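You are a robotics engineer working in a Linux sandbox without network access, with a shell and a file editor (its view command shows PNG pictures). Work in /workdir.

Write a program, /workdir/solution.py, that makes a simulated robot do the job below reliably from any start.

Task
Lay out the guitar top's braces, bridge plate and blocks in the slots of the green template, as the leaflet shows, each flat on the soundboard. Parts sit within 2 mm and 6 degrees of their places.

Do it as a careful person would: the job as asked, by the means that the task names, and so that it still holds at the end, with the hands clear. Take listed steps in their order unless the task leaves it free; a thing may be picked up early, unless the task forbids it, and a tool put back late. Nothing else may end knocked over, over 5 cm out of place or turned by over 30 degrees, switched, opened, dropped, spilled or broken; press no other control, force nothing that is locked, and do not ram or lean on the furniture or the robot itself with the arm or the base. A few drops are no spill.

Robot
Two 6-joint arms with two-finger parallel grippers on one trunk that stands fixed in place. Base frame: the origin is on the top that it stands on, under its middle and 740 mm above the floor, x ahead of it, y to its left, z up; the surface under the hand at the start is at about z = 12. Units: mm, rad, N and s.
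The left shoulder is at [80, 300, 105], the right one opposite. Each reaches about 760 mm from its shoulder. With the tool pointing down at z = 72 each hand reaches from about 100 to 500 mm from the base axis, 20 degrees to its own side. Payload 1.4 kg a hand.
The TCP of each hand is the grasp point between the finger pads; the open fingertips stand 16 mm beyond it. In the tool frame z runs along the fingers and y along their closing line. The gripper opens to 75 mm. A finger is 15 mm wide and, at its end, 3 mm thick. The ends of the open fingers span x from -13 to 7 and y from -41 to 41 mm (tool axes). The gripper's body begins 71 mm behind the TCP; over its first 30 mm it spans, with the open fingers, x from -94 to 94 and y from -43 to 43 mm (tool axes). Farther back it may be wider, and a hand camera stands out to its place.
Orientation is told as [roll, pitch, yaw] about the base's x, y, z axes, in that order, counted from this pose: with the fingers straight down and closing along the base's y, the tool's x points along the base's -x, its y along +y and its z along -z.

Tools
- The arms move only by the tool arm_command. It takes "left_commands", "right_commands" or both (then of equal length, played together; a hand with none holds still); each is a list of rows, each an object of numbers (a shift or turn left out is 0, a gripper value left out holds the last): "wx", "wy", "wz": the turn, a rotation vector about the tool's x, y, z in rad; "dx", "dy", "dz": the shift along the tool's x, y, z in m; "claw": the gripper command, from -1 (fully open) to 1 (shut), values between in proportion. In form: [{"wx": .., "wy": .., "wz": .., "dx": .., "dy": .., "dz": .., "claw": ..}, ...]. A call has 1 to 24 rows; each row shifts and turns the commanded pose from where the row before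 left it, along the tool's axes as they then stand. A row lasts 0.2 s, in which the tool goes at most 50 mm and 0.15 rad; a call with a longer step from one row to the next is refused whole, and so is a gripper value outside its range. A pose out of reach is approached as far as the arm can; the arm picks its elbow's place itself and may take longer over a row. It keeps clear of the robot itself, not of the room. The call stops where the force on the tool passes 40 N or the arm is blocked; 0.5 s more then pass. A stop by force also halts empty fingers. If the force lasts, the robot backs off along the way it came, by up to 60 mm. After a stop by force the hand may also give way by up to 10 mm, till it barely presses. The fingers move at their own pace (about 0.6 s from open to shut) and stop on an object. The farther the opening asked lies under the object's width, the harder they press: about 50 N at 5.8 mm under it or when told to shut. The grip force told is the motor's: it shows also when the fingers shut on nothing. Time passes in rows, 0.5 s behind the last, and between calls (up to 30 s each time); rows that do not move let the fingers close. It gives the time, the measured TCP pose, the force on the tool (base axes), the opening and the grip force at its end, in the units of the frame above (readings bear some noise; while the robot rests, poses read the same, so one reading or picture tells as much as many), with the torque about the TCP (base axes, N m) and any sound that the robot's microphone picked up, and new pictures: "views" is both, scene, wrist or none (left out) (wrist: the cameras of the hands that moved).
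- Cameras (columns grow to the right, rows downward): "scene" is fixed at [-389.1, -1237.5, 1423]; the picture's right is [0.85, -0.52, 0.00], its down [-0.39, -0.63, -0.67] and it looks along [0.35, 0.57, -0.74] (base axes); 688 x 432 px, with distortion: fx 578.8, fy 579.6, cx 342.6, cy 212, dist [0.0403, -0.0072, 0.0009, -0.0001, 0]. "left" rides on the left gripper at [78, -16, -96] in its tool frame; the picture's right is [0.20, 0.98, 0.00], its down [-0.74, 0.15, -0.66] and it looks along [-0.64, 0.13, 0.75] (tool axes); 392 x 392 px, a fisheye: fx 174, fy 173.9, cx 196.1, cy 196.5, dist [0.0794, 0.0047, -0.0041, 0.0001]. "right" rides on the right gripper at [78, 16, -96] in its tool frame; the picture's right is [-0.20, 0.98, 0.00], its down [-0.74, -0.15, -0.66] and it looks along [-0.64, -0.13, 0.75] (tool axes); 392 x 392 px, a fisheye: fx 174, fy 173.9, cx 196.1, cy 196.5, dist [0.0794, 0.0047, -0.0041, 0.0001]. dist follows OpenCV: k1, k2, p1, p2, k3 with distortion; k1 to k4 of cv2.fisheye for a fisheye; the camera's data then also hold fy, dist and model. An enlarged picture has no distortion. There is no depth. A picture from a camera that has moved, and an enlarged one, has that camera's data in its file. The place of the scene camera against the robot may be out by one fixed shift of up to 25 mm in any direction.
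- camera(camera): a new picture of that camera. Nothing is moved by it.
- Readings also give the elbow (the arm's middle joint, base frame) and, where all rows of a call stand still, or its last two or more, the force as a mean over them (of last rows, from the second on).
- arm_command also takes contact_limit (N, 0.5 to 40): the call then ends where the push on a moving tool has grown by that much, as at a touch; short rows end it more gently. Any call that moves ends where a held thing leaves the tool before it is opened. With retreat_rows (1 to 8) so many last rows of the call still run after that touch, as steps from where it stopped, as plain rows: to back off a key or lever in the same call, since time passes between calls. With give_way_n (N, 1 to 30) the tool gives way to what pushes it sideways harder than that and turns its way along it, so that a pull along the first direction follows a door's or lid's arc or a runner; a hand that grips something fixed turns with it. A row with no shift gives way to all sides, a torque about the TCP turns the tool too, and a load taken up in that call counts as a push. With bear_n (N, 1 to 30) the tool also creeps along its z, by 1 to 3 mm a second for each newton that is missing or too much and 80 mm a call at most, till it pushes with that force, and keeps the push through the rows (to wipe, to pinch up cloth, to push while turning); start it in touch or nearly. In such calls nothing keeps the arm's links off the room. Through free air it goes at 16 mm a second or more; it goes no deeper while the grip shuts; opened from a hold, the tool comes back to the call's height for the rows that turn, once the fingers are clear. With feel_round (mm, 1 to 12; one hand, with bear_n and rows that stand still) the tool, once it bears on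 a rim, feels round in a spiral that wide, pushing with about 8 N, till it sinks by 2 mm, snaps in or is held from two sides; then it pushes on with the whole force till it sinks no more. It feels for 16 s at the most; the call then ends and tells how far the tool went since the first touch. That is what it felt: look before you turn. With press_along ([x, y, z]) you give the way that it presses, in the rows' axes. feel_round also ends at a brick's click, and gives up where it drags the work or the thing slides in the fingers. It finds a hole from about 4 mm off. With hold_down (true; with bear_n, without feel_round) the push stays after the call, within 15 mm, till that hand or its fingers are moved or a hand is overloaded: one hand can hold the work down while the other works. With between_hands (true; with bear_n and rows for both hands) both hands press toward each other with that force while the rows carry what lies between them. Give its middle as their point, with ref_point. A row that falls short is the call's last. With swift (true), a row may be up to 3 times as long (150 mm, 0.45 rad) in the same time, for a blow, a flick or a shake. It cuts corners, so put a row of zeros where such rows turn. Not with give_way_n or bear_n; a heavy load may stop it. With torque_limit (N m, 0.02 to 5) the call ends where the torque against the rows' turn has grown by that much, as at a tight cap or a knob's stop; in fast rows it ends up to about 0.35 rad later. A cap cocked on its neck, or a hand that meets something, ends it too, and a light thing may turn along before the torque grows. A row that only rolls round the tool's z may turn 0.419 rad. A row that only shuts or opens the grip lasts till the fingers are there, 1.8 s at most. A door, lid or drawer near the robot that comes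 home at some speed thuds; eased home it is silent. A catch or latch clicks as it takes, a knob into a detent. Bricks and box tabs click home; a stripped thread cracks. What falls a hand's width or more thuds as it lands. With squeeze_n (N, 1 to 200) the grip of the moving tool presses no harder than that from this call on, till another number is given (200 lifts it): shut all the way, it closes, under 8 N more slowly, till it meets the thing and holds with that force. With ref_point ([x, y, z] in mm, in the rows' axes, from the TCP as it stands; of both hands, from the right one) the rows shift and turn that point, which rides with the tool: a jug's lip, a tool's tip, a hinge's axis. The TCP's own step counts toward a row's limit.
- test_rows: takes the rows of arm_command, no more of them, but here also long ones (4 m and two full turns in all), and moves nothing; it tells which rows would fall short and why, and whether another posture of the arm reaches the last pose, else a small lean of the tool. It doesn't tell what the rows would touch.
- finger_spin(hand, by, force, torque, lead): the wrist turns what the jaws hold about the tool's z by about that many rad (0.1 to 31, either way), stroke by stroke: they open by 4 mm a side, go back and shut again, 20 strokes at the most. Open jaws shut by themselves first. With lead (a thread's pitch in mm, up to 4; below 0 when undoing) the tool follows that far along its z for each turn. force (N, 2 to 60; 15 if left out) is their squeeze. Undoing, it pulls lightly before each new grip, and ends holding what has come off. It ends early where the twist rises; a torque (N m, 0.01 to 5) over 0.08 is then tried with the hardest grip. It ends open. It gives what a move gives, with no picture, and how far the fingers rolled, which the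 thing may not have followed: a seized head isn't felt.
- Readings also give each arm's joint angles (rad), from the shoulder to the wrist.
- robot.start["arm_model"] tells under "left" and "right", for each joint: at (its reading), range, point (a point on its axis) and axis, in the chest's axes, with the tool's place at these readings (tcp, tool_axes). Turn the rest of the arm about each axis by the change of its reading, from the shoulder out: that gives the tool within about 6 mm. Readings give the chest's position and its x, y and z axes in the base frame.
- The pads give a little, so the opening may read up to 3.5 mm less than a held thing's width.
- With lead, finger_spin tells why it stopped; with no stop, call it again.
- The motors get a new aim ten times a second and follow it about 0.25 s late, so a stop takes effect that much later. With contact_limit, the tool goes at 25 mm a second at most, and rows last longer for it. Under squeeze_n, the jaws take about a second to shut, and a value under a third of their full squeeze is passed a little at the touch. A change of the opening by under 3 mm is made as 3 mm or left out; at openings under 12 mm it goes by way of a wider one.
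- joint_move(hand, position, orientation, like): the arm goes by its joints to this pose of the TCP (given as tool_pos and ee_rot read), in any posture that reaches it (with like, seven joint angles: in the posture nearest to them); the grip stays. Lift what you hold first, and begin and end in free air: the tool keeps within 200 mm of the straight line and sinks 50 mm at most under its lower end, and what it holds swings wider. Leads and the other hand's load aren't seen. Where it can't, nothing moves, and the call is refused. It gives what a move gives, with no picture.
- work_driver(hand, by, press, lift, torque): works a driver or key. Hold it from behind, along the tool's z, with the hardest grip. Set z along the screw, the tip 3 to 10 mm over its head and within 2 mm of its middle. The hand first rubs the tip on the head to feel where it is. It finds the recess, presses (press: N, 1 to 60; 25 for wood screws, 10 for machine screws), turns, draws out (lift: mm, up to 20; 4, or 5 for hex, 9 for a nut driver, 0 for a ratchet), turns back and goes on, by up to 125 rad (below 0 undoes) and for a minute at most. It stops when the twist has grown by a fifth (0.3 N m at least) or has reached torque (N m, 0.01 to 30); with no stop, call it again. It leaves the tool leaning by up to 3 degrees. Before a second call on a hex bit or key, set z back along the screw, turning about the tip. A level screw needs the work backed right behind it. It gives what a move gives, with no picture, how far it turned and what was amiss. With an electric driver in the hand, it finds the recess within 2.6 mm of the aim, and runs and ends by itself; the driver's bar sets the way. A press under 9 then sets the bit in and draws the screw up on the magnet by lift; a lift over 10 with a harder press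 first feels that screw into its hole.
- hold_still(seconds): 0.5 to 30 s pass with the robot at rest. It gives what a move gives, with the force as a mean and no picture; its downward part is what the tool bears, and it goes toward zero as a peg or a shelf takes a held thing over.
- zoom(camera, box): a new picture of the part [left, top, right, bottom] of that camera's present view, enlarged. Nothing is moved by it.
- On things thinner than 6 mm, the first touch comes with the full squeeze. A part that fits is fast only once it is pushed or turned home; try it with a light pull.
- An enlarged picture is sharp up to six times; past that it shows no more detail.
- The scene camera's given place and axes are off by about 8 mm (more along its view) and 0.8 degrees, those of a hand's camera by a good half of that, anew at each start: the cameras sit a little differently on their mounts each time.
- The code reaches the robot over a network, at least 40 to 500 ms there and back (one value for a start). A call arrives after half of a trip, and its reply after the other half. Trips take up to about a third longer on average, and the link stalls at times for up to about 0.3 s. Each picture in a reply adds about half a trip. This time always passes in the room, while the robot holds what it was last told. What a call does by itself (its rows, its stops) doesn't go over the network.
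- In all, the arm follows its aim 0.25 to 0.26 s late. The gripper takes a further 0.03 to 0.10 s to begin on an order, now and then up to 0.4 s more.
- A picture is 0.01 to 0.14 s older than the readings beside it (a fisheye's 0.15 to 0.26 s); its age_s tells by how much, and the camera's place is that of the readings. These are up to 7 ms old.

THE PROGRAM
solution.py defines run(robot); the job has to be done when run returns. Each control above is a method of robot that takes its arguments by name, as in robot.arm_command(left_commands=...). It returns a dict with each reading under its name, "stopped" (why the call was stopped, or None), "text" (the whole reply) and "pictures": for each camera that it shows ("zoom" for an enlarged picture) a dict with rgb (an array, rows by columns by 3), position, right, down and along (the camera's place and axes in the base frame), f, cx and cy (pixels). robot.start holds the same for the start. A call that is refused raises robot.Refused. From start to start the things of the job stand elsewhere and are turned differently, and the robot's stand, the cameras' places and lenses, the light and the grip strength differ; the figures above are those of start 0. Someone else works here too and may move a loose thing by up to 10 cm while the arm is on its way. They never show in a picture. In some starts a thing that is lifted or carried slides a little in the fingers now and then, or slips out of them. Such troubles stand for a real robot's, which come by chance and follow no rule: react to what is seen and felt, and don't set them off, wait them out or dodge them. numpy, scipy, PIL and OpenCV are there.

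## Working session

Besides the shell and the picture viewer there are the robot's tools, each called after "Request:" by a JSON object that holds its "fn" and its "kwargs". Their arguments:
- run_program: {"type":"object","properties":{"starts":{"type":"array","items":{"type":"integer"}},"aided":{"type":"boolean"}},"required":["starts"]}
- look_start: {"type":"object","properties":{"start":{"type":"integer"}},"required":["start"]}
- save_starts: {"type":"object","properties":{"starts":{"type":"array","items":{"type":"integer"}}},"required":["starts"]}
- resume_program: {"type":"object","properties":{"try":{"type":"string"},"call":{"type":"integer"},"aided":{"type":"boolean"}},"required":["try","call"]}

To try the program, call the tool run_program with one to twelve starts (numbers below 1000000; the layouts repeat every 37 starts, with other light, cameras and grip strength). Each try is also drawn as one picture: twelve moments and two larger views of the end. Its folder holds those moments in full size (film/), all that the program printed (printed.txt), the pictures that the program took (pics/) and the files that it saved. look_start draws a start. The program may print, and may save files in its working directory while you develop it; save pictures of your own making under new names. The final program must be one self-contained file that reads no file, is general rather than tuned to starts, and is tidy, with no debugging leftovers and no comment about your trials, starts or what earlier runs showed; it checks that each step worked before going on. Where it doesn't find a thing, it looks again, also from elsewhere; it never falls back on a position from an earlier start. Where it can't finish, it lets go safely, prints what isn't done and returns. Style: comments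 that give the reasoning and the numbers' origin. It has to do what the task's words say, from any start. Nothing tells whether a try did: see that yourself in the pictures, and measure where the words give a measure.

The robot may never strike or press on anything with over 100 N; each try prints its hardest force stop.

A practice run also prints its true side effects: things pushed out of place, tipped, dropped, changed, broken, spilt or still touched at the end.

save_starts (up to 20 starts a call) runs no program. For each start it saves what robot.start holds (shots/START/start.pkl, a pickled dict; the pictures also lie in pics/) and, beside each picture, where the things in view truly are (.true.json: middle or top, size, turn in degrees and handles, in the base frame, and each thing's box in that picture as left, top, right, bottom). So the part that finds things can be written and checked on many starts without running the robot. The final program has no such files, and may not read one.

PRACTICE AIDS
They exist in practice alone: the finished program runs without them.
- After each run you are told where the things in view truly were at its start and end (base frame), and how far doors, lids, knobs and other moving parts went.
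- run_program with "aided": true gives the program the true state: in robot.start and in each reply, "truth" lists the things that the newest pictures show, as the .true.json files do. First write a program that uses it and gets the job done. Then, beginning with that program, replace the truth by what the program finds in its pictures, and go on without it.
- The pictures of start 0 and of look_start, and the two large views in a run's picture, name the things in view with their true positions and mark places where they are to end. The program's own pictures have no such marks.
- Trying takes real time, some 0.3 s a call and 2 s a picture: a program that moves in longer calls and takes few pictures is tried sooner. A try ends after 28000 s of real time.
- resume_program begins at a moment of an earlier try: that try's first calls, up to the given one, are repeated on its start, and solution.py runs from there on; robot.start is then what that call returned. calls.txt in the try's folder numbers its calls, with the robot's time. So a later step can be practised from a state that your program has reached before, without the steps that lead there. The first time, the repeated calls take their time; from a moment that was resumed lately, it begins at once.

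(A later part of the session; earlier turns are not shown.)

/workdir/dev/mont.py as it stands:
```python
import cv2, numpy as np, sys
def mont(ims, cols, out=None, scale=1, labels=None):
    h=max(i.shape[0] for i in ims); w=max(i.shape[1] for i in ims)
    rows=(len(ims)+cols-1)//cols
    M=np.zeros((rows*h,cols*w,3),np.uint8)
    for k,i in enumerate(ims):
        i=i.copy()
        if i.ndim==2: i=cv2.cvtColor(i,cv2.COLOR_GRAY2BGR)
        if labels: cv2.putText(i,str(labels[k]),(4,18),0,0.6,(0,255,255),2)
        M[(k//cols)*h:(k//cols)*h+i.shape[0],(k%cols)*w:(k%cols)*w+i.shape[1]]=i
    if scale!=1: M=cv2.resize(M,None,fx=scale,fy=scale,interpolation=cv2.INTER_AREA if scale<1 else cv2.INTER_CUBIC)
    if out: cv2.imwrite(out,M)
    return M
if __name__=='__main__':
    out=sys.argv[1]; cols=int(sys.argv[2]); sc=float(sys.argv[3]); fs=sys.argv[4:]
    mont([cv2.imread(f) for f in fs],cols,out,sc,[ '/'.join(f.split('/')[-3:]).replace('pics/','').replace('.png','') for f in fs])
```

```bash
cd /workdir; cat src/20_kit.py; cat src/30_vision.py
```

```text
# ----------------------------------------------------------------------------------------------
# The kit, measured in enlarged pictures of the parts and the template.
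# A part's frame lies in the middle of its underside: x along it, y across it (the way it is
# gripped), z up. The template's frame lies on its upper face where the two long slots cross,
# with x toward the end block.
# ----------------------------------------------------------------------------------------------

TEMPLATE_HEIGHT = 19.0  # upper face over the bench
SLOT_DEPTH = 4.0
BOARD = (np.array([-190.0, -159.0, -TEMPLATE_HEIGHT]), np.array([230.0, 159.0, 0.0]))  # with all on it
SOUND_HOLE = (-64.0, 35.0)  # x of its middle, radius
HALF_OUTLINE = np.array([
    (-183.1, 0.0), (-182.5, 24.0), (-181.0, 43.0), (-178.7, 58.5), (-176.1, 69.8), (-171.6, 80.4),
    (-164.6, 90.8), (-155.6, 99.9), (-145.4, 107.4), (-135.2, 112.4), (-123.1, 115.6), (-110.5, 116.1),
    (-98.0, 114.4), (-86.6, 112.0), (-75.5, 108.8), (-65.8, 105.1), (-56.2, 100.5), (-47.0, 97.9),
    (-37.5, 97.1), (-29.5, 98.2), (-20.5, 101.3), (-12.2, 104.9), (-3.4, 109.3), (5.5, 114.4),
    (14.0, 119.9), (23.6, 125.4), (35.4, 131.4), (45.4, 136.0), (57.3, 140.8), (68.5, 144.4),
    (81.1, 147.5), (93.0, 149.6), (105.7, 150.9), (119.4, 150.9), (131.4, 149.7), (143.3, 147.3),
    (156.3, 143.4), (167.8, 137.8), (178.5, 130.0), (188.2, 120.4), (197.0, 108.8), (203.9, 97.4),
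    (210.0, 84.4), (214.8, 70.5), (218.2, 55.6), (220.5, 41.0), (222.1, 25.2), (222.9, 10.0), (223.0, 0.0)])
OUTLINE = np.vstack([HALF_OUTLINE, HALF_OUTLINE[-2:0:-1] * [1, -1]])
NOTCH_X = -40.0  # both cross braces are notched 100 mm from their end at the sound hole
EDGE_ROUNDING = 0.6


class Shape:
    """A convex wooden part. Its top slopes down over `taper` mm to a height of `toe` at the ends."""

    def __init__(self, name, size, wood, taper=0.0, toe=0.0, notch=None, footprint=None, play=(0.6, 0.4)):
        self.name, self.wood, self.notch, self.taper = name, wood, notch, taper
        self.size = np.array(size, float)
        self.length, self.width, self.height = self.size
        self.play = np.array(play)  # room in its slot at each end and each side
        self.reversible = notch is None and footprint is None
        if footprint is None:
            footprint = np.array([(1, 1), (-1, 1), (-1, -1), (1, -1)]) * self.size[:2] / 2
        self.footprint = np.array(footprint, float)
        levels = [(0, 0), (0, toe), (taper, self.height)] if taper else [(0, 0), (0, self.height)]
        self.corners = np.array([(x - np.sign(x) * inset, y, z) for inset, z in levels for x, y in self.footprint])
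        self.middle = np.array([0, 0, self.height / 2])
        hull = ConvexHull(self.corners)
        self.planes = np.unique(hull.equations.round(6), axis=0)
        # Points along all edges, each with the edge's direction and the normals of its two faces.
        on_plane = np.abs(self.corners @ self.planes[:, :3].T + self.planes[:, 3]) < 1e-2
        samples = []
        for i, j in itertools.combinations(range(len(self.corners)), 2):
            faces = self.planes[on_plane[i] & on_plane[j], :3]
            if len(faces) == 2:
                span = self.corners[j] - self.corners[i]
                count = int(np.clip(np.sqrt(4 * norm(span)), 2, norm(span) / 1.2))
                for along in np.linspace(1.2, norm(span) - 1.2, count):
                    samples.append([self.corners[i] + unit(span) * along, unit(span), *faces])
        self.edge_points, self.edge_ways, self.faces_a, self.faces_b = np.transpose(samples, (1, 0, 2))

    def distance(self, points):
        """About how far points (in the part's frame) lie outside it; never too much."""
        return (points @ self.planes[:, :3].T + self.planes[:, 3]).max(-1)


FLAT_BRACE = Shape("flat brace", (140, 15, 6.5), "pale")
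BRIDGE_PLATE = Shape("bridge plate", (112, 34, 4), "red", play=(0.5, 0.5),
                     footprint=[(56, -17), (56, -11), (28, 17), (-28, 17), (-56, -11), (-56, -17)])
LOWER_CROSS = Shape("lower cross brace", (280, 8, 16), "pale", 60, 5, notch="up")
UPPER_CROSS = Shape("upper cross brace", (280, 8, 16), "pale", 60, 5, notch="down")
LONG_FINGER = Shape("long finger brace", (58, 7, 12), "pale", 18, 5)
SHORT_FINGER = Shape("short finger brace", (40, 7, 12), "pale", 12, 5)
LONG_TONE = Shape("long tone bar", (170, 7, 14), "pale", 50, 5)
SHORT_TONE = Shape("short tone bar", (130, 7, 14), "pale", 40, 5)
TRANSVERSE = Shape("transverse bar", (190, 12, 16), "pale", 57, 5)
NECK_BLOCK = Shape("neck block", (56, 26, 58), "red", play=(0.4, 0.6))
END_BLOCK = Shape("end block", (56, 15, 66), "red", play=(0.4, 0.6))


class Slot:
    def __init__(self, shape, turned, x, y, yaw):
        """A slot at (x, y, yaw in degrees) in the template's axes turned by so many degrees."""
        self.shape = shape
        self.seat = turn(2, np.radians(turned)) @ flat_pose(x, y, -SLOT_DEPTH, np.radians(yaw))
        rim = shape.footprint * (1 + 2 * shape.play / shape.size[:2])
        self.rim = place(self.seat, np.c_[rim, np.zeros(len(rim))])[:, :2]


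# In the order of the leaflet's steps 2 to 8.
SLOTS = [
    Slot(FLAT_BRACE, 0, -137, 0, 90), Slot(BRIDGE_PLATE, 0, 59, 0, 90),
    Slot(LOWER_CROSS, 45, 40, 0, 0),
    Slot(UPPER_CROSS, -45, 40, 0, 0),
    Slot(LONG_FINGER, 45, 84, 38, 90), Slot(SHORT_FINGER, 45, 130, 29, 90),
    Slot(LONG_FINGER, -45, 84, -38, 90), Slot(SHORT_FINGER, -45, 130, -29, 90),
    Slot(LONG_TONE, 0, 125, -12, -70), Slot(SHORT_TONE, 0, 152, 30, -70),
    Slot(TRANSVERSE, 0, -114, 0, 90),
    Slot(NECK_BLOCK, 0, -163, 0, 90), Slot(END_BLOCK, 0, 208, 0, 90),
]
SHAPES = list(dict.fromkeys(slot.shape for slot in SLOTS))


# ----------------------------------------------------------------------------------------------
# Pictures, and fitting a model's edges to them
# ----------------------------------------------------------------------------------------------

FINGERTIP_Z = 16.0  # the fingertips' place along the tool's z
FINGERTIP_X = (-5.0, 7.0)  # the span of their flat end
# A finger's cross-sections, from pictures of it: tool z, tool x of its back edge, its thickness.
FINGER_SECTIONS = np.array([(FINGERTIP_Z, FINGERTIP_X[0], 3), (-14, -37, 8), (-40, -85, 20), (-56, -94, 26)])


def hull_planes(points):
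    return np.unique(ConvexHull(points).equations.round(6), axis=0)


def moved_planes(planes, pose):
    return planes @ inverse(pose)


FINGER_PIECES = [hull_planes([(x, y, z) for z, back, thick in pair for x in (back, FINGERTIP_X[1]) for y in (0, thick)])
                 for pair in zip(FINGER_SECTIONS, FINGER_SECTIONS[1:])]
GRIPPER_BODY = hull_planes(list(itertools.product((-94, 7), (-50, 50), (-56, -260))))


def gripper_solids(tool, opening):
    """The gripper as convex pieces, each given by its planes in the base frame."""
    solids = [moved_planes(GRIPPER_BODY, tool)]
    for side in (-1, 1):
        finger = tool @ np.diag([1, side, 1, 1]) @ shift(y=opening / 2)
        solids += [moved_planes(piece, finger) for piece in FINGER_PIECES]
    return solids


def hidden(eye, points, solids, margin):
    """Which points lie behind or in one of the convex solids, these being grown by the margin."""
    result = np.zeros(points.shape[:-1], bool)
    for planes in solids:
        at_eye = planes[:, :3] @ eye + planes[:, 3] - margin
        fall = at_eye - (points @ planes[:, :3].T + planes[:, 3] - margin)
        crossing = at_eye / np.where(fall == 0, 1e-9, fall)
        result |= np.where(fall >= 0, crossing, 0).max(-1) < np.minimum(np.where(fall < 0, crossing, 1).min(-1), 1)
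    return result


def sample(image, pixels, outside=0.0):
    flat = np.ascontiguousarray(pixels.reshape(len(pixels), -1, 2), np.float32)
    values = cv2.remap(image, flat, None, cv2.INTER_LINEAR, borderValue=(outside,) * 4)
    return values.reshape(pixels.shape[:-1] + image.shape[2:])


def greenness(rgb):
    """About 0.2 on the template, 0 on grey and pale things, -0.1 on the bench."""
    return (rgb[..., 1] - rgb[..., 0]) / (rgb[..., 1] + rgb[..., 0] + 20)


class View:
    """A picture with its lens, and with the state of the arm if a hand's camera took it."""

    def __init__(self, picture, arm=None):
        self.rgb = picture["rgb"].astype(np.float32)
        self.size = np.array(self.rgb.shape[1::-1])
        self.focal = np.array([picture["f"], picture.get("fy", picture["f"])])
        self.centre = np.array([picture["cx"], picture["cy"]])
        self.lens, self.dist = picture.get("model"), picture.get("dist")
        self.pose = frame(np.transpose([picture[axis] for axis in ("right", "down", "along")]), picture["position"])
        self.gripper = []
        if arm is not None:
            self.side, self.q, self.opening = arm.side, arm.q, arm.opening
            self.anchor(arm)

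    def anchor(self, arm):
        """Set the camera's pose by the arm's present calibration."""
        self.tool = arm.tool_at(self.q)
        self.pose = self.tool @ arm.mount
        self.gripper = gripper_solids(self.tool, self.opening)

    @property
    def eye(self):
        return self.pose[:3, 3]

    def project(self, points):
        local = (points - self.eye) @ self.pose[:3, :3]
        if self.lens == "fisheye":
            radius = norm(local[..., :2]) + 1e-9
            angle = np.arctan2(radius, local[..., 2])
            bent = angle * np.polyval([*self.dist[::-1], 1], np.minimum(angle ** 2, 2))
            plane = local[..., :2] * (bent / radius)[..., None]
        else:
            plane = local[..., :2] / np.maximum(local[..., 2:], 1e-3)
            if self.lens is not None:  # the tangential terms come to under half a pixel
                square = np.minimum(dot(plane, plane), 2)[..., None]
                plane = plane * (1 + square * (self.dist[0] + square * self.dist[1]))
        return plane * self.focal + self.centre

    def rays(self, pixels):
        plane = (pixels - self.centre) / self.focal
        radius = norm(plane)[..., None] + 1e-9
        angles = np.linspace(0, 1.35, 400)
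        probes = place(self.pose, np.c_[np.sin(angles), 0 * angles, np.cos(angles)])
        angle = np.interp(radius, (self.project(probes)[:, 0] - self.centre[0]) / self.focal[0], angles)
        return np.concatenate([plane / radius * np.sin(angle), np.cos(angle)], -1) @ self.pose[:3, :3].T

    def on_level(self, pixels, z):
        """Where the pixels' rays meet a level plane."""
        rays = self.rays(pixels)
        return self.eye + rays * ((z - self.eye[2]) / np.minimum(rays[..., 2:], -0.02))

    def framed(self, pixels, border=3):
        inside = ((pixels > border) & (pixels < self.size - 1 - border)).all(-1)
        if self.lens == "fisheye":  # its image circle is 1.2 focal lengths in radius
            inside &= norm(pixels - self.centre) < 1.2 * self.focal[0] - border
        return inside

    def shows(self, points, solids=(), margin=1.5):
        return self.framed(self.project(points)) & ~hidden(self.eye, points, [*self.gripper, *solids], margin)

    def clear_pixels(self, margin):
        """A mask of the pixels that show neither the gripper nor the rim of the lens."""
        coarse = np.stack(np.meshgrid(*(np.arange(1.5, n, 4) for n in self.size)), -1)
        clear = self.framed(coarse, 0) & ~hidden(self.eye, self.eye + 400 * self.rays(coarse), self.gripper, margin)
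        return cv2.resize(clear.astype(np.float32), self.size) > 0.8


class Fit:
    """A fitted pose, the share of visible edge points that agree with it, and its information."""

    def __init__(self, pose, share=0.0, count=0, information=None, error=np.inf):
        self.pose, self.share, self.count, self.information, self.error = pose, share, count, information, error


def slope_of(profiles):
    return gaussian_filter1d(profiles, 1.6, axis=1, order=1, mode="nearest")


def find_edges(target, view, pose, reach):
    """Search across each of the target's visible edge points, up to `reach` mm, for its edge.

    Gives the points, the edges' normals and places in the picture (nan if not found), and the
    pixels per mm.
    """
    points, ways, outward, kinds = target.edges(view, pose)
    there = place(pose, points)
    pixels = view.project(there)
    normals = unit((view.project(place(pose, points + 0.3 * ways)) - pixels)[:, ::-1] * [1, -1])
    normals *= np.sign(dot(view.project(place(pose, points + 0.3 * outward)) - pixels, normals))[:, None]
    scale = norm(edge_gradient(view, pose, points, normals))
    if len(points) == 0:
        return points, normals, pixels, scale
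    limit = np.clip(reach * scale, 1.5, 40)[:, None]
    steps = np.arange(-np.ceil(limit.max()) - 3, np.ceil(limit.max()) + 3.1, 0.5)
    profiles = sample(view.rgb, pixels[:, None] + normals[:, None] * steps[:, None])
    smooth = gaussian_filter1d(profiles, 1.2, axis=1, mode="nearest")
    slope, plausible = target.judge(view, profiles, np.roll(smooth, 4, 1), np.roll(smooth, -4, 1), kinds)
    peaks = (slope >= np.roll(slope, 1, 1)) & (slope > np.roll(slope, -1, 1)) & plausible & (abs(steps) <= limit)
    merit = peaks * np.sqrt(abs(slope)) / (1 + 2 * (steps / limit) ** 2)
    best, rows = np.clip(merit.argmax(1), 1, len(steps) - 2), np.arange(len(points))
    before, at, after = slope[rows, best - 1], slope[rows, best], slope[rows, best + 1]
    offset = steps[best] + 0.25 * (before - after) / np.minimum(before - 2 * at + after, -1e-6)
    offset[merit.max(1) == 0] = np.nan
    return points, normals, pixels + normals * offset[:, None], scale


def edge_gradient(view, pose, points, normals):
    """Pixels along the normals for each mm that the points move along their own frame's axes."""
    pixels = view.project(place(pose, points + 0.05 * np.vstack([np.zeros(3), np.eye(3)])[:, None]))
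    return dot(pixels[1:] - pixels[0], normals).T / 0.05


FREE = (100, 100, 100, 1, 1, 1)


def fit_edges(target, views, pose, reaches, spread=FREE, expected=None):
    """Move a pose till the target's edges lie on those in the views.

    `reaches` are the search widths of the rounds; `spread` is how far (mm and rad, in its own
    axes) the pose may well lie from the expected one. Blur makes bright things look larger, so
    each view has a common offset of its edges as a further unknown.
    """
    expected = pose if expected is None else expected
    stiffness = np.r_[1 / np.square(spread), np.full(len(views), 1 / 0.3 ** 2)]
    swell = np.zeros(len(views))
    for reach in reaches:
        found = [find_edges(target, view, pose, reach) for view in views]
        scale = np.concatenate([entry[3] for entry in found])
        if len(scale) < 8:
            return Fit(pose)
        # An edge is good to 0.15 px and 0.1 mm. Neighbouring points err alike, so ten count as one.
        noise = np.hypot(0.15, 0.1 * scale)
        tolerance = np.maximum(3 * noise, reach * scale / 3)
        for _ in range(3):
            rows, errors = [], []
            for k, (view, (points, normals, pixels, _)) in enumerate(zip(views, found)):
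                gradient = edge_gradient(view, pose, points, normals)
                rows.append(np.c_[gradient, np.cross(points, gradient), np.eye(len(views))[[k] * len(points)]])
                errors.append(dot(view.project(place(pose, points)) - pixels, normals) + swell[k])
            rows, errors = np.vstack(rows), np.nan_to_num(np.concatenate(errors), nan=1e4)
            weights = 1 / (1 + (errors / tolerance) ** 2) ** 2 / (10 * noise ** 2)
            normal = rows.T @ (rows * weights[:, None]) + np.diag(stiffness)
            strain = np.r_[to_twist(inverse(expected) @ pose), swell]
            step = -np.linalg.solve(normal, rows.T @ (weights * errors) + stiffness * strain)
            pose, swell = pose @ from_twist(step), swell + step[6:]
    agree = abs(errors) < 3.5 * noise
    information = inverse(inverse(normal)[:6, :6])
    return Fit(pose, agree.mean(), agree.sum(), information, np.minimum(abs(errors) / noise, 5).mean())


class Fingers:
    """The outline of both fingers as their own hand's camera sees it, in the tool's frame."""

    OUTER = [(7, 3.3, 13.5), (7, 8, -14), (7, 17, -36)]
    END = [(6.5, 0.3, 15.5), (6.5, 2.7, 15.5)]
    PAD_BEHIND = [(5, 0, 16), (-5, 0, 16), (-30, 0, -8)]  # the outline where the pad faces the camera
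    PAD_FRONT = [(7, 0, 14), (7, 0.2, 0)]

    def edges(self, view, pose):
        eye = place(inverse(pose), view.eye)
        samples = []
        for side in (-1, 1):
            pad = self.PAD_BEHIND if side * eye[1] < view.opening / 2 else self.PAD_FRONT
            for line, outward in ((self.OUTER, (0, 1, 0)), (self.END, (0.7, 0, 0.7)), (pad, (0, -1, 0))):
                line = np.array(line, float) + [0, view.opening / 2, 0]
                for a, b in zip(line, line[1:]):
                    for along in np.linspace(0.1, 0.9, 12):
                        samples.append(np.array([a + (b - a) * along, unit(b - a), outward]) * [1, side, 1])
        samples = np.array(samples)
        samples = samples[view.framed(view.project(place(pose, samples[:, 0])))]
        return samples[:, 0], samples[:, 1], samples[:, 2], None

    def judge(self, view, profiles, inner, outer, kinds):
        slope = norm(slope_of(profiles))
        grey = np.ptp(inner, axis=-1) < 0.25 * inner.max(-1) + 6
        return slope, grey & (inner.max(-1) < 130) & (outer.max(-1) > inner.max(-1) - 5) & (slope > 1.2)

    def fit(self, views):
        """The tool's pose in views taken from one place at different openings."""
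        # The camera sits up to some 12 mm off its told place: try all shifts that show in a picture.
        tool = views[0].tool
        tip = np.array(self.END[0])
        sight = unit(tip - place(inverse(tool), views[0].eye))
        axes = np.array([sight, (0, 1, 0), unit(np.cross(sight, (0, 1, 0)))])
        span = np.arange(-13, 13.1, 0.65)
        shifts = np.array(list(itertools.product(span[::2], span, span))) @ axes
        merit = 0
        for view in views:
            points, _, outward, _ = self.edges(view, tool)
            shade = np.log(cv2.GaussianBlur(view.rgb, (0, 0), 1.2) + 10)
            inner, outer = (sample(shade, view.project(place(tool, (points + sign * outward)[1::4, None] + shifts)), np.nan)
                            for sign in (-0.9, 0.9))
            brighter = outer.max(-1) > inner.max(-1)
            merit += np.nan_to_num(brighter * np.tanh(3 * norm(outer - inner)) * (np.ptp(inner, axis=-1) < 0.3)).sum(0)
        start = tool @ shift(*shifts[merit.argmax()])
        return fit_edges(self, views, start, (2, 1.5, 1, 0.7, 0.5), (8, 8, 8, 0.01, 0.01, 0.01), tool)


class Template:
    """The edges of the green template: its outline, the sound hole and the slots still empty."""

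    def __init__(self):
        angles = np.radians(np.arange(0, 360, 15))
        hole = np.c_[SOUND_HOLE[0] + SOUND_HOLE[1] * np.cos(angles), SOUND_HOLE[1] * np.sin(angles)]
        self.rims = [slot.rim for slot in SLOTS] + [hole, OUTLINE]  # green lies to the right of each
        samples = []
        for number, rim in enumerate(self.rims):
            for a, b in zip(rim, np.roll(rim, -1, 0)):
                way, length = unit(b - a), norm(b - a)
                for along in np.linspace(2.2, length - 2.2, max(2, int(length / 4))):
                    samples.append([*(a + way * along), 0, *way, 0, -way[1], way[0], 0, number])
        samples = np.array(samples)
        samples = samples[abs(samples[:, :2]).sum(1) > 9]  # there is no edge where the slots cross
        self.points, self.ways, self.outward = samples[:, :3], samples[:, 3:6], samples[:, 6:9]
        self.rim_numbers = samples[:, 9].astype(int)
        self.solids = []  # what lies or is held over it

    def edges(self, view, pose):
        sight = place(inverse(pose), view.eye) - self.points
        facing = dot(sight, self.outward)
        # Where the green wall of a cut shows, the green ends at that wall's foot.
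        points = self.points - np.outer(facing > 0, SLOT_DEPTH * UP)
        # Leave out slots of which too narrow a strip of floor shows to find its two edges apart.
        floor = np.where(self.rim_numbers < len(SLOTS), 7.8, 20) - SLOT_DEPTH * abs(facing) / sight[:, 2]
        strip = norm(view.project(place(pose, points + self.outward)) - view.project(place(pose, points))) * floor
        use = np.flatnonzero(strip > 3)
        use = use[view.shows(place(pose, points[use]), self.solids, 2.0)]
        return points[use], self.ways[use], self.outward[use], None

    def judge(self, view, profiles, inner, outer, kinds):
        slope = slope_of(profiles[..., 0])
        return slope, (greenness(inner) > 0.06) & (greenness(outer) < greenness(inner) - 0.05) & (slope > 1.5)

    def search(self, view, middle, span, yaws):
        """Slide the template over the view as seen from above; gives the best pose for each yaw, best first."""
        cell = 3.0
        steps = np.arange(-span - 300, span + 300.1, cell)
        ground = np.stack([*np.meshgrid(middle[0] + steps, middle[1] + steps), np.full((len(steps),) * 2, TEMPLATE_HEIGHT)], -1)
        blue = np.maximum(view.rgb[..., 2] - view.rgb[..., 1], 0) / (view.rgb[..., 1] + 10)
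        green = np.clip(10 * (greenness(view.rgb) - blue / 2) - 0.3, -1, 1) * view.clear_pixels(10)
        plan = sample(green, view.project(ground))
        found = []
        for yaw in yaws:
            stamp = np.zeros((201, 201), np.float32)
            board = [(BOARD[i][0], BOARD[j][1]) for i, j in ((0, 0), (0, 1), (1, 1), (1, 0))]
            for rim, value in [(np.array(board) * 1.12, -1), (OUTLINE, 1)] + [(rim, -1) for rim in self.rims[:-1]]:
                corners = rim @ turn(2, yaw)[:2, :2].T / cell + 100
                cv2.fillPoly(stamp, [corners.round().astype(np.int32)], value)
            _, merit, _, (column, row) = cv2.minMaxLoc(cv2.matchTemplate(plan, stamp, cv2.TM_CCORR))
            found.append((merit, flat_pose(*ground[row + 100, column + 100], yaw)))
        return [pose for _, pose in sorted(found, key=lambda entry: -entry[0])]

    def find(self, views, guess, span):
        """Fit the template to views from one place, when it may lie `span` mm off the guess."""
        fit = fit_edges(self, views, guess, (5, 3, 1.5, 1))
        if fit.share < 0.7:
            yaws = yaw_of(guess) + np.radians(np.arange(-8, 8.1, 2))
            for start in self.search(views[0], guess[:2, 3], span, yaws)[:3]:
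                fit = max(fit, fit_edges(self, views, start, (12, 8, 5, 3, 1.5, 1)), key=lambda f: f.share)
        return fit
```

```bash
cd /workdir; cat dev/lib.py dev/kin.py dev/t1.py dev/layouts.py; cat solution.py | tail -80
```

```text
import glob,pickle,sys,json,time
sys.path.insert(0,'/workdir/dev')
for f in sorted(glob.glob('/workdir/src/*.py')):
    exec(compile(open(f).read(),f,'exec'))
from mont import mont
np.set_printoptions(suppress=True,linewidth=170,precision=2)
def start(s): return pickle.load(open(f'/workdir/shots/{s}/start.pkl','rb'))
def bgr(v,z=1):
    im=np.clip(v.rgb[...,::-1],0,255).astype(np.uint8).copy()
    return im if z==1 else cv2.resize(im,None,fx=z,fy=z,interpolation=cv2.INTER_CUBIC)
def dots(im,px,col,z=1,r=0):
    for p in px:
        if np.isfinite(p).all() and abs(p).max()<1e4: cv2.circle(im,((p+.5)*z-.5).round().astype(int),r,col,-1)
def show_fit(target,v,pose,reach=1,z=2,im=None):
    im=bgr(v,z) if im is None else im
    P,n,px,sc=find_edges(target,v,pose,reach); u=v.project(place(pose,P)); ok=abs(dot(u-px,n))<3.5*np.hypot(.15,.1*sc)
    dots(im,u[ok],(255,0,0),z,1); dots(im,u[~ok],(0,0,255),z,1); dots(im,px[~ok],(0,255,255),z,0); return im
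import numpy as np, cv2, pickle, time, os
from scipy.spatial.transform import Rotation as Rot
DOWN=np.diag([-1.,1,-1])
J=[0,1,3,4,5,6]
def rv(v): return cv2.Rodrigues(np.asarray(v,float))[0]
def logR(R): return Rot.from_matrix(R).as_rotvec()
def T(R=None,p=(0,0,0)):
    M=np.eye(4)
    if R is not None: M[:3,:3]=R
    M[:3,3]=p; return M
def inv(M): return T(M[:3,:3].T,-M[:3,:3].T@M[:3,3])
def pose(p,rpy): return T(Rot.from_euler('xyz',rpy).as_matrix()@DOWN,p)
def rpy(M): return Rot.from_matrix(M[:3,:3]@DOWN).as_euler('xyz')
def read(r,s): return pose(r[s+'_tool_pos'],r[s+'_ee_rot'])
def joints(r,s): return np.array(r[s+'_joint angles'])[J]
def ortho(R):
    u,_,v=np.linalg.svd(R); return u@v
def campose(p): return T(ortho(np.array([p['right'],p['down'],p['along']]).T),p['position'])
class Kin:
    def __init__(s,start,side):
        m=start['arm_model'][side]; c=np.array([0,0,105.1])
        s.q0=np.array(m['at'])[J]; s.rng=np.array(m['range'])[J]
        s.pt=np.array(m['point'])[J]+c; s.ax=np.array(m['axis'])[J]; s.ax/=np.linalg.norm(s.ax,axis=1)[:,None]
        s.M=T(ortho(np.array(m['tool_axes']).T),np.array(m['tcp'])+c)
    def frames(s,q):
        G=np.eye(4); out=[]
        for i in range(6):
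            R=rv(s.ax[i]*(q[i]-s.q0[i])); G=G@T(R,s.pt[i]-R@s.pt[i]); out.append(G)
        return out
    def fk(s,q): return s.frames(q)[-1]@s.M
    def jac(s,q):
        F=s.frames(q); M=F[-1]@s.M
        a=np.array([F[i][:3,:3]@s.ax[i] for i in range(6)]); p=np.array([F[i][:3,:3]@s.pt[i]+F[i][:3,3] for i in range(6)])
        return M,np.vstack([np.cross(a,M[:3,3]-p).T,a.T])
    def ik(s,G,q):
        q=np.array(q,float); W=np.array([1,1,1,200,200,200.])
        for i in range(60):
            M,Jm=s.jac(q); e=np.r_[G[:3,3]-M[:3,3],logR(G[:3,:3]@M[:3,:3].T)]*W
            if np.abs(e).max()<.02: return q,True
            A=Jm*W[:,None]; d=np.linalg.solve(A.T@A+25*np.eye(6),A.T@e); d*=min(1,.4/np.abs(d).max())
            q=np.clip(q+d,s.rng[:,0],s.rng[:,1])
        return q,False
def rows_between(A,B,mm=30,rad=.13):
    D=inv(A)@B; w=logR(D[:3,:3]); n=int(max(1,np.ceil(np.linalg.norm(D[:3,3])/mm),np.ceil(np.linalg.norm(w)/rad)))
    P=[A@T(rv(w*k/n),D[:3,3]*k/n) for k in range(n+1)]
    return rows_of(P)
def rows_of(P):
    out=[]
    for a,b in zip(P,P[1:]):
        D=inv(a)@b; out.append(dict(zip(('dx','dy','dz','wx','wy','wz'),map(float,np.r_[D[:3,3]/1000,logR(D[:3,:3])]))))
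    return out
class X:
    def __init__(s,robot):
        s.robot=robot; s.r=robot.start; s.log=[('start',None,robot.start)]
        s.kin={h:Kin(robot.start,h) for h in('left','right')}
        s.cmd={h:read(s.r,h) for h in s.kin}
    def rows(s,h,rows,tag='move',**kw):
        for i in range(0,len(rows),24):
            s.r=s.robot.arm_command(**{h+'_commands':rows[i:i+24]},**kw)
            if s.r['stopped']: print('STOP',s.r['stopped']); break
        s.log.append((tag,(h,s.cmd[h].copy()),s.r)); return s.r
    def go(s,h,G,tag='move',mm=30,**kw):
        rows=rows_between(s.cmd[h],G,mm); s.cmd[h]=G.copy(); return s.rows(h,rows,tag,**kw)
    def goj(s,h,G,tag='move'):
        k=s.kin[h]; a,_=k.ik(s.cmd[h],joints(s.r,h)); b,ok=k.ik(G,a)
        if not ok: b,ok=k.ik(G,k.q0)
        if not ok: print('no ik',G[:3,3],rpy(G)); return False
        n=1
        while True:
            rows=rows_of([s.cmd[h]]+[k.fk(a+(b-a)*i/n) for i in range(1,n)]+[G])
            if all(np.hypot(np.hypot(r['dx'],r['dy']),r['dz'])<.035 and np.hypot(np.hypot(r['wx'],r['wy']),r['wz'])<.14 for r in rows): break
            n+=1
        s.cmd[h]=G.copy(); s.rows(h,rows,tag); return True
    def cam(s,h,tag='cam'):
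        r=s.robot.camera(camera=h); s.log.append((tag,(h,s.r),r)); return r['pictures'][h]
    def zoom(s,h,box,tag='zoom'):
        r=s.robot.zoom(camera=h,box=[float(b) for b in box]); s.log.append((tag,(h,s.r,box),r)); return r['pictures']['zoom']
    def save(s): pickle.dump(s.log,open('log.pkl','wb'))
    def err(s,h):
        M=read(s.r,h); return np.round(M[:3,3]-s.cmd[h][:3,3],1),np.round(np.degrees(logR(M[:3,:3]@s.cmd[h][:3,:3].T)),2)
from lib import *
T=Template(); ims=[]
for s in range(40):
    v=View(start(s)['pictures']['scene']); t=time.time()
    P=T.search(v,(300,0),600,np.radians(np.arange(0,360,4)))
    print(s,P[0][:3,3],[round(np.degrees(yaw_of(p))) for p in P[:4]],round(time.time()-t,1),end=' | ' if s%2==0 else '\n')
class A: pass
for run in(19,32,4,7,36):
    L=pickle.load(open(f'../runs/008_start{run}/log.pkl','rb')); st=L[0][2]
    for h in('left','right'):
        tool=shift(*st[h+'_tool_pos'])@frame(Rotation.from_euler('xyz',st[h+'_ee_rot']).as_matrix(),(0,0,0))@TOOL_DOWN
        vs=[]
        for a,b,r in L:
            if a=='fingz' and b[0]==h:
                arm=A(); arm.side=h; arm.q=None; arm.opening=b[1][h+'_width']; arm.tool_at=lambda q:np.eye(4); arm.mount=inverse(tool)@View(st['pictures'][h]).pose
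                vs.append(View(r['pictures']['zoom'],arm))
        t=time.time(); F=Fingers(); f=F.fit(vs); print(run,h,round(f.share,2),round(f.error,2),to_twist(f.pose)*[1,1,1,57,57,57],round(time.time()-t,1))
        for v in(vs[0],vs[2]):
            P,n,px,sc=find_edges(F,v,f.pose,1.5); e=dot(px-v.project(place(f.pose,P)),n)/sc
            if len(e)%12==0: print('    ',np.nanmedian(e.reshape(-1,12),1))
        ims.append(show_fit(F,vs[len(ims)%2*2],f.pose,1,1))
mont(ims,5,'../view/a.png',.9)
import json,glob,pickle,numpy as np,cv2
from mont import mont
def truth(s):
    T={}
    for c in ['scene','left','right']:
        j=json.load(open(f'/workdir/shots/{s}/pics/000_{c}.true.json'))
        for t in j['things']:
            T[(t['name'],tuple(t['centre']))]=t
    return list(T.values())
if __name__=='__main__':
  ims=[]
  for s in range(37):
    im=np.full((250,380,3),255,np.uint8)
    P=lambda x,y:(int(180-y/4.2),int(225-x/4.2))
    for y in(300,-300):
        cv2.circle(im,P(60,y),12,(0,0,0),1); cv2.circle(im,P(60,y),int(500/4.2),(200,200,200),1)
    cv2.circle(im,P(0,0),10,(0,0,0),1)
    for t in truth(s):
        a=np.radians(t['yaw']); u=np.array([np.cos(a),np.sin(a)]);v=np.array([-u[1],u[0]]);c=np.array(t['centre'][:2])
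        pts=[P(*(c+i*u*t['size'][0]/2+j*v*t['size'][1]/2)) for i,j in((1,1),(1,-1),(-1,-1),(-1,1))]
        n=t['name']
        col={'lower cross brace':(255,0,0),'upper cross brace':(0,0,255),'transverse bar':(0,150,0),'flat brace':(200,0,200),'bridge plate':(0,60,120),'neck block':(0,128,255),'end block':(0,200,255)}.get(n,(0,0,0) if ('brace' in n or 'bar' in n) else (170,170,170))
        cv2.polylines(im,[np.array(pts)],True,col,1)
    ims.append(im)
  mont(ims,5,'/workdir/view/a.png',1,list(range(37)))
  for s in range(37):
    print(s,[(t['name'][:9],t['tilt'],t['foot_top_z']) for t in truth(s) if (t['tilt'] or t['foot_top_z'][0]>0) and t['name']!='pole piece'], [(t['centre'],t['yaw']) for t in truth(s) if t['name']=='bridge plate'])
        self.wrist_in_tool = place(inverse(tool), wrist)
        angles = self._solve(tool)[0]
        sense = np.sign(dot(self.jacobian(angles)[3:].T, axes))
        spans = np.array(model["range"])[real] - np.array(model["at"])[real, None]
        self.low, self.high = np.sort(angles[:, None] + sense[:, None] * spans).T

    def frames(self, q):
        """The frames at the foot, shoulder, elbow, forearm's end, wrist and TCP."""
        q = np.asarray(q, float)
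        foot = shift(*self.foot) @ turn(2, q[..., 0])
        shoulder = foot @ self.shoulder @ turn(1, q[..., 1])
        elbow = shoulder @ shift(z=self.lengths[0]) @ turn(1, q[..., 2])
        forearm = elbow @ shift(z=self.lengths[1]) @ turn(1, q[..., 3] - np.pi)
        wrist = forearm @ shift(z=-self.lengths[2]) @ turn(0, q[..., 4])
        tool = wrist @ turn(2, q[..., 5]) @ TOOL_DOWN @ shift(*-self.wrist_in_tool)
        return foot, shoulder, elbow, forearm, wrist, tool

    def tool(self, q):
        return self.frames(q)[-1]

    def jacobian(self, q):
        """Shift of the TCP and turn of the tool (base axes) for each joint's turn."""
        frames = self.frames(q)
        columns = []
        for link, axis in ((0, 2), (1, 1), (2, 1), (3, 1), (4, 0), (4, 2)):
            direction = frames[link][:3, axis]
            columns.append([*np.cross(direction, frames[-1][:3, 3] - frames[link][:3, 3]), *direction])
        return np.transpose(columns)

    def _solve(self, tool):
        wrist = tool[..., :3, 3] + tool[..., :3, :3] @ self.wrist_in_tool - self.foot
        azimuth = np.arctan2(wrist[..., 1], wrist[..., 0])
        hand = turn(2, -azimuth) @ tool @ TOOL_DOWN
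        pitch = np.arctan2(hand[..., 0, 2], hand[..., 2, 2])
        lean = -np.arcsin(np.clip(hand[..., 1, 2], -1, 1))
        spin = np.arctan2(hand[..., 1, 0], hand[..., 1, 1])
        upper, fore, last = self.lengths
        out = norm(wrist[..., :2]) + last * np.sin(pitch) - self.shoulder[0, 3]
        up = wrist[..., 2] + last * np.cos(pitch) - self.shoulder[2, 3]
        cosine = (out ** 2 + up ** 2 - upper ** 2 - fore ** 2) / (2 * upper * fore)
        elbow = np.arccos(np.clip(cosine, -1, 1))
        shoulder = np.arctan2(out, up) - np.arctan2(fore * np.sin(elbow), upper + fore * np.cos(elbow))
        return np.stack([azimuth, shoulder, elbow, np.pi + pitch - shoulder - elbow, lean, spin], -1), elbow

    def solve(self, tool):
        """Joint angles for tool poses, and the room (rad) left to the nearest limit.

        An elbow within 0.35 rad of straight counts as a limit: the arm steers badly there.
        """
        q, elbow = self._solve(tool)
        return q, np.minimum(np.minimum(q - self.low, self.high - q).min(-1), elbow - 0.35)
import sys; sys.path.insert(0,'/workdir/dev')
from kin import X,pose,read
from camx import Cam
def run(robot):
    x=X(robot); st=robot.start; sc=Cam(robot.start['pictures']['scene'])
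    K={h:Linkage(st['arm_model'][h],frame(np.transpose(st['chest axes']),st['chest position'])) for h in('left','right')}
    def sz(P,tag,w=114.67):
        u=sc.proj(np.array(P)); u=np.clip(u,[w/2,w*.314],[688-w/2,432-w*.314]); x.zoom('scene',[u[0]-w/2,u[1]-w*.314,u[0]+w/2,u[1]+w*.314],tag)
    def P(h,az,r,z,p,spin): return shift(*K[h].foot)@turn(2,az)@shift(r,0,z)@turn(1,-p)@turn(2,spin)@TOOL_DOWN@shift(*-K[h].wrist_in_tool)
    try:
        if abs(sc.M[2,3]-653.5)<1:
            for a,c in((.7,.6),(.7-np.pi/2,1)):
                if x.goj('right',pose([330,-380,90],[0,0,a])):
                    x.rows('right',[dict(claw=c),{},{},{}]); sz([330,-380,100],'side'); sz([330,-380,150],'side',300)
        for h,s in(('left',1),('right',-1)):
            az=K[h].solve(read(x.r,h))[0][0]
            x.goj(h,P(h,az,230,400,.35,0)); x.goj(h,P(h,s*1.2,230,400,.35,0))
        x.cam('scene','scene')
        for h,s in(('left',1),('right',-1)):
            x.rows(h,[dict(claw=.9)])
            for az in np.radians([95,65,35,5,-25,-55]):
                if x.goj(h,P(h,s*az,270,420,.35,-s*np.pi/2)):
                    x.rows(h,[{}]*3); x.cam(h,'survey')
                    x.zoom(h,[20,30,200,210] if s<0 else [192,30,372,210],'surveyz')
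            x.goj(h,P(h,0,300,280,0,0))
            for c in(-1,0,.8):
                x.rows(h,[dict(claw=c),{},{},{}]); x.zoom(h,[131,110,281,260] if s<0 else [111,110,261,260],'fingz'); x.cam(h,'fing')
            x.goj(h,P(h,0,230,400,.35,0));x.goj(h,P(h,s*1.2,230,400,.35,0))
    finally: x.save()
```

View /workdir/start0/pics/000_scene.png

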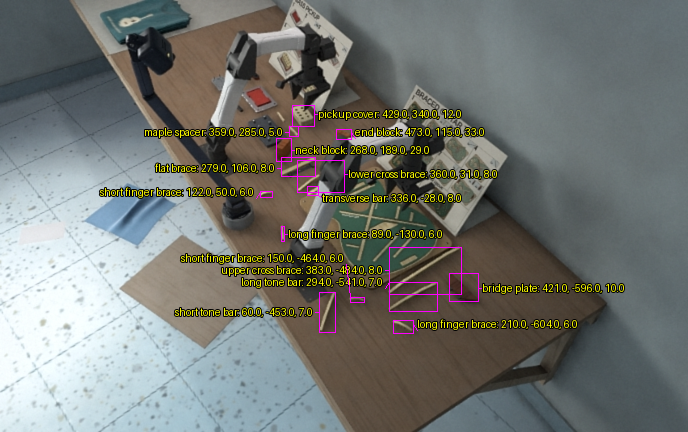

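```bash
cd /workdir/dev; cat mont.py; python layouts.py > /dev/null; ls ../runs/008_start19 ../runs/008_start19/pics | head -80
```

```text
import cv2, numpy as np, sys
def mont(ims, cols, out=None, scale=1, labels=None):
    h=max(i.shape[0] for i in ims); w=max(i.shape[1] for i in ims)
    rows=(len(ims)+cols-1)//cols
    M=np.zeros((rows*h,cols*w,3),np.uint8)
    for k,i in enumerate(ims):
        i=i.copy()
        if i.ndim==2: i=cv2.cvtColor(i,cv2.COLOR_GRAY2BGR)
        if labels: cv2.putText(i,str(labels[k]),(4,18),0,0.6,(0,255,255),2)
        M[(k//cols)*h:(k//cols)*h+i.shape[0],(k%cols)*w:(k%cols)*w+i.shape[1]]=i
    if scale!=1: M=cv2.resize(M,None,fx=scale,fy=scale,interpolation=cv2.INTER_AREA if scale<1 else cv2.INTER_CUBIC)
    if out: cv2.imwrite(out,M)
    return M
if __name__=='__main__':
    out=sys.argv[1]; cols=int(sys.argv[2]); sc=float(sys.argv[3]); fs=sys.argv[4:]
    mont([cv2.imread(f) for f in fs],cols,out,sc,[ '/'.join(f.split('/')[-3:]).replace('pics/','').replace('.png','') for f in fs])
../runs/008_start19:
calls.txt
film
film.png
log.pkl
pics
printed.txt
solution.py

../runs/008_start19/pics:
000_left.json
000_left.png
000_right.json
000_right.png
000_scene.json
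000_scene.png
003_zoom.json
003_zoom.png
004_zoom.json
004_zoom.png
008_zoom.json
008_zoom.png
009_zoom.json
009_zoom.png
015_scene.json
015_scene.png
020_left.json
020_left.png
021_zoom.json
021_zoom.png
024_left.json
024_left.png
025_zoom.json
025_zoom.png
029_left.json
029_left.png
030_zoom.json
030_zoom.png
033_left.json
033_left.png
034_zoom.json
034_zoom.png
038_left.json
038_left.png
039_zoom.json
039_zoom.png
043_left.json
043_left.png
044_zoom.json
044_zoom.png
048_zoom.json
048_zoom.png
049_left.json
049_left.png
051_zoom.json
051_zoom.png
052_left.json
052_left.png
055_zoom.json
055_zoom.png
056_left.json
056_left.png
063_right.json
063_right.png
064_zoom.json
064_zoom.png
068_right.json
068_right.png
069_zoom.json
069_zoom.png
072_right.json
072_right.png
073_zoom.json
073_zoom.png
077_right.json
077_right.png
078_zoom.json
078_zoom.png
082_right.json
082_right.png
```

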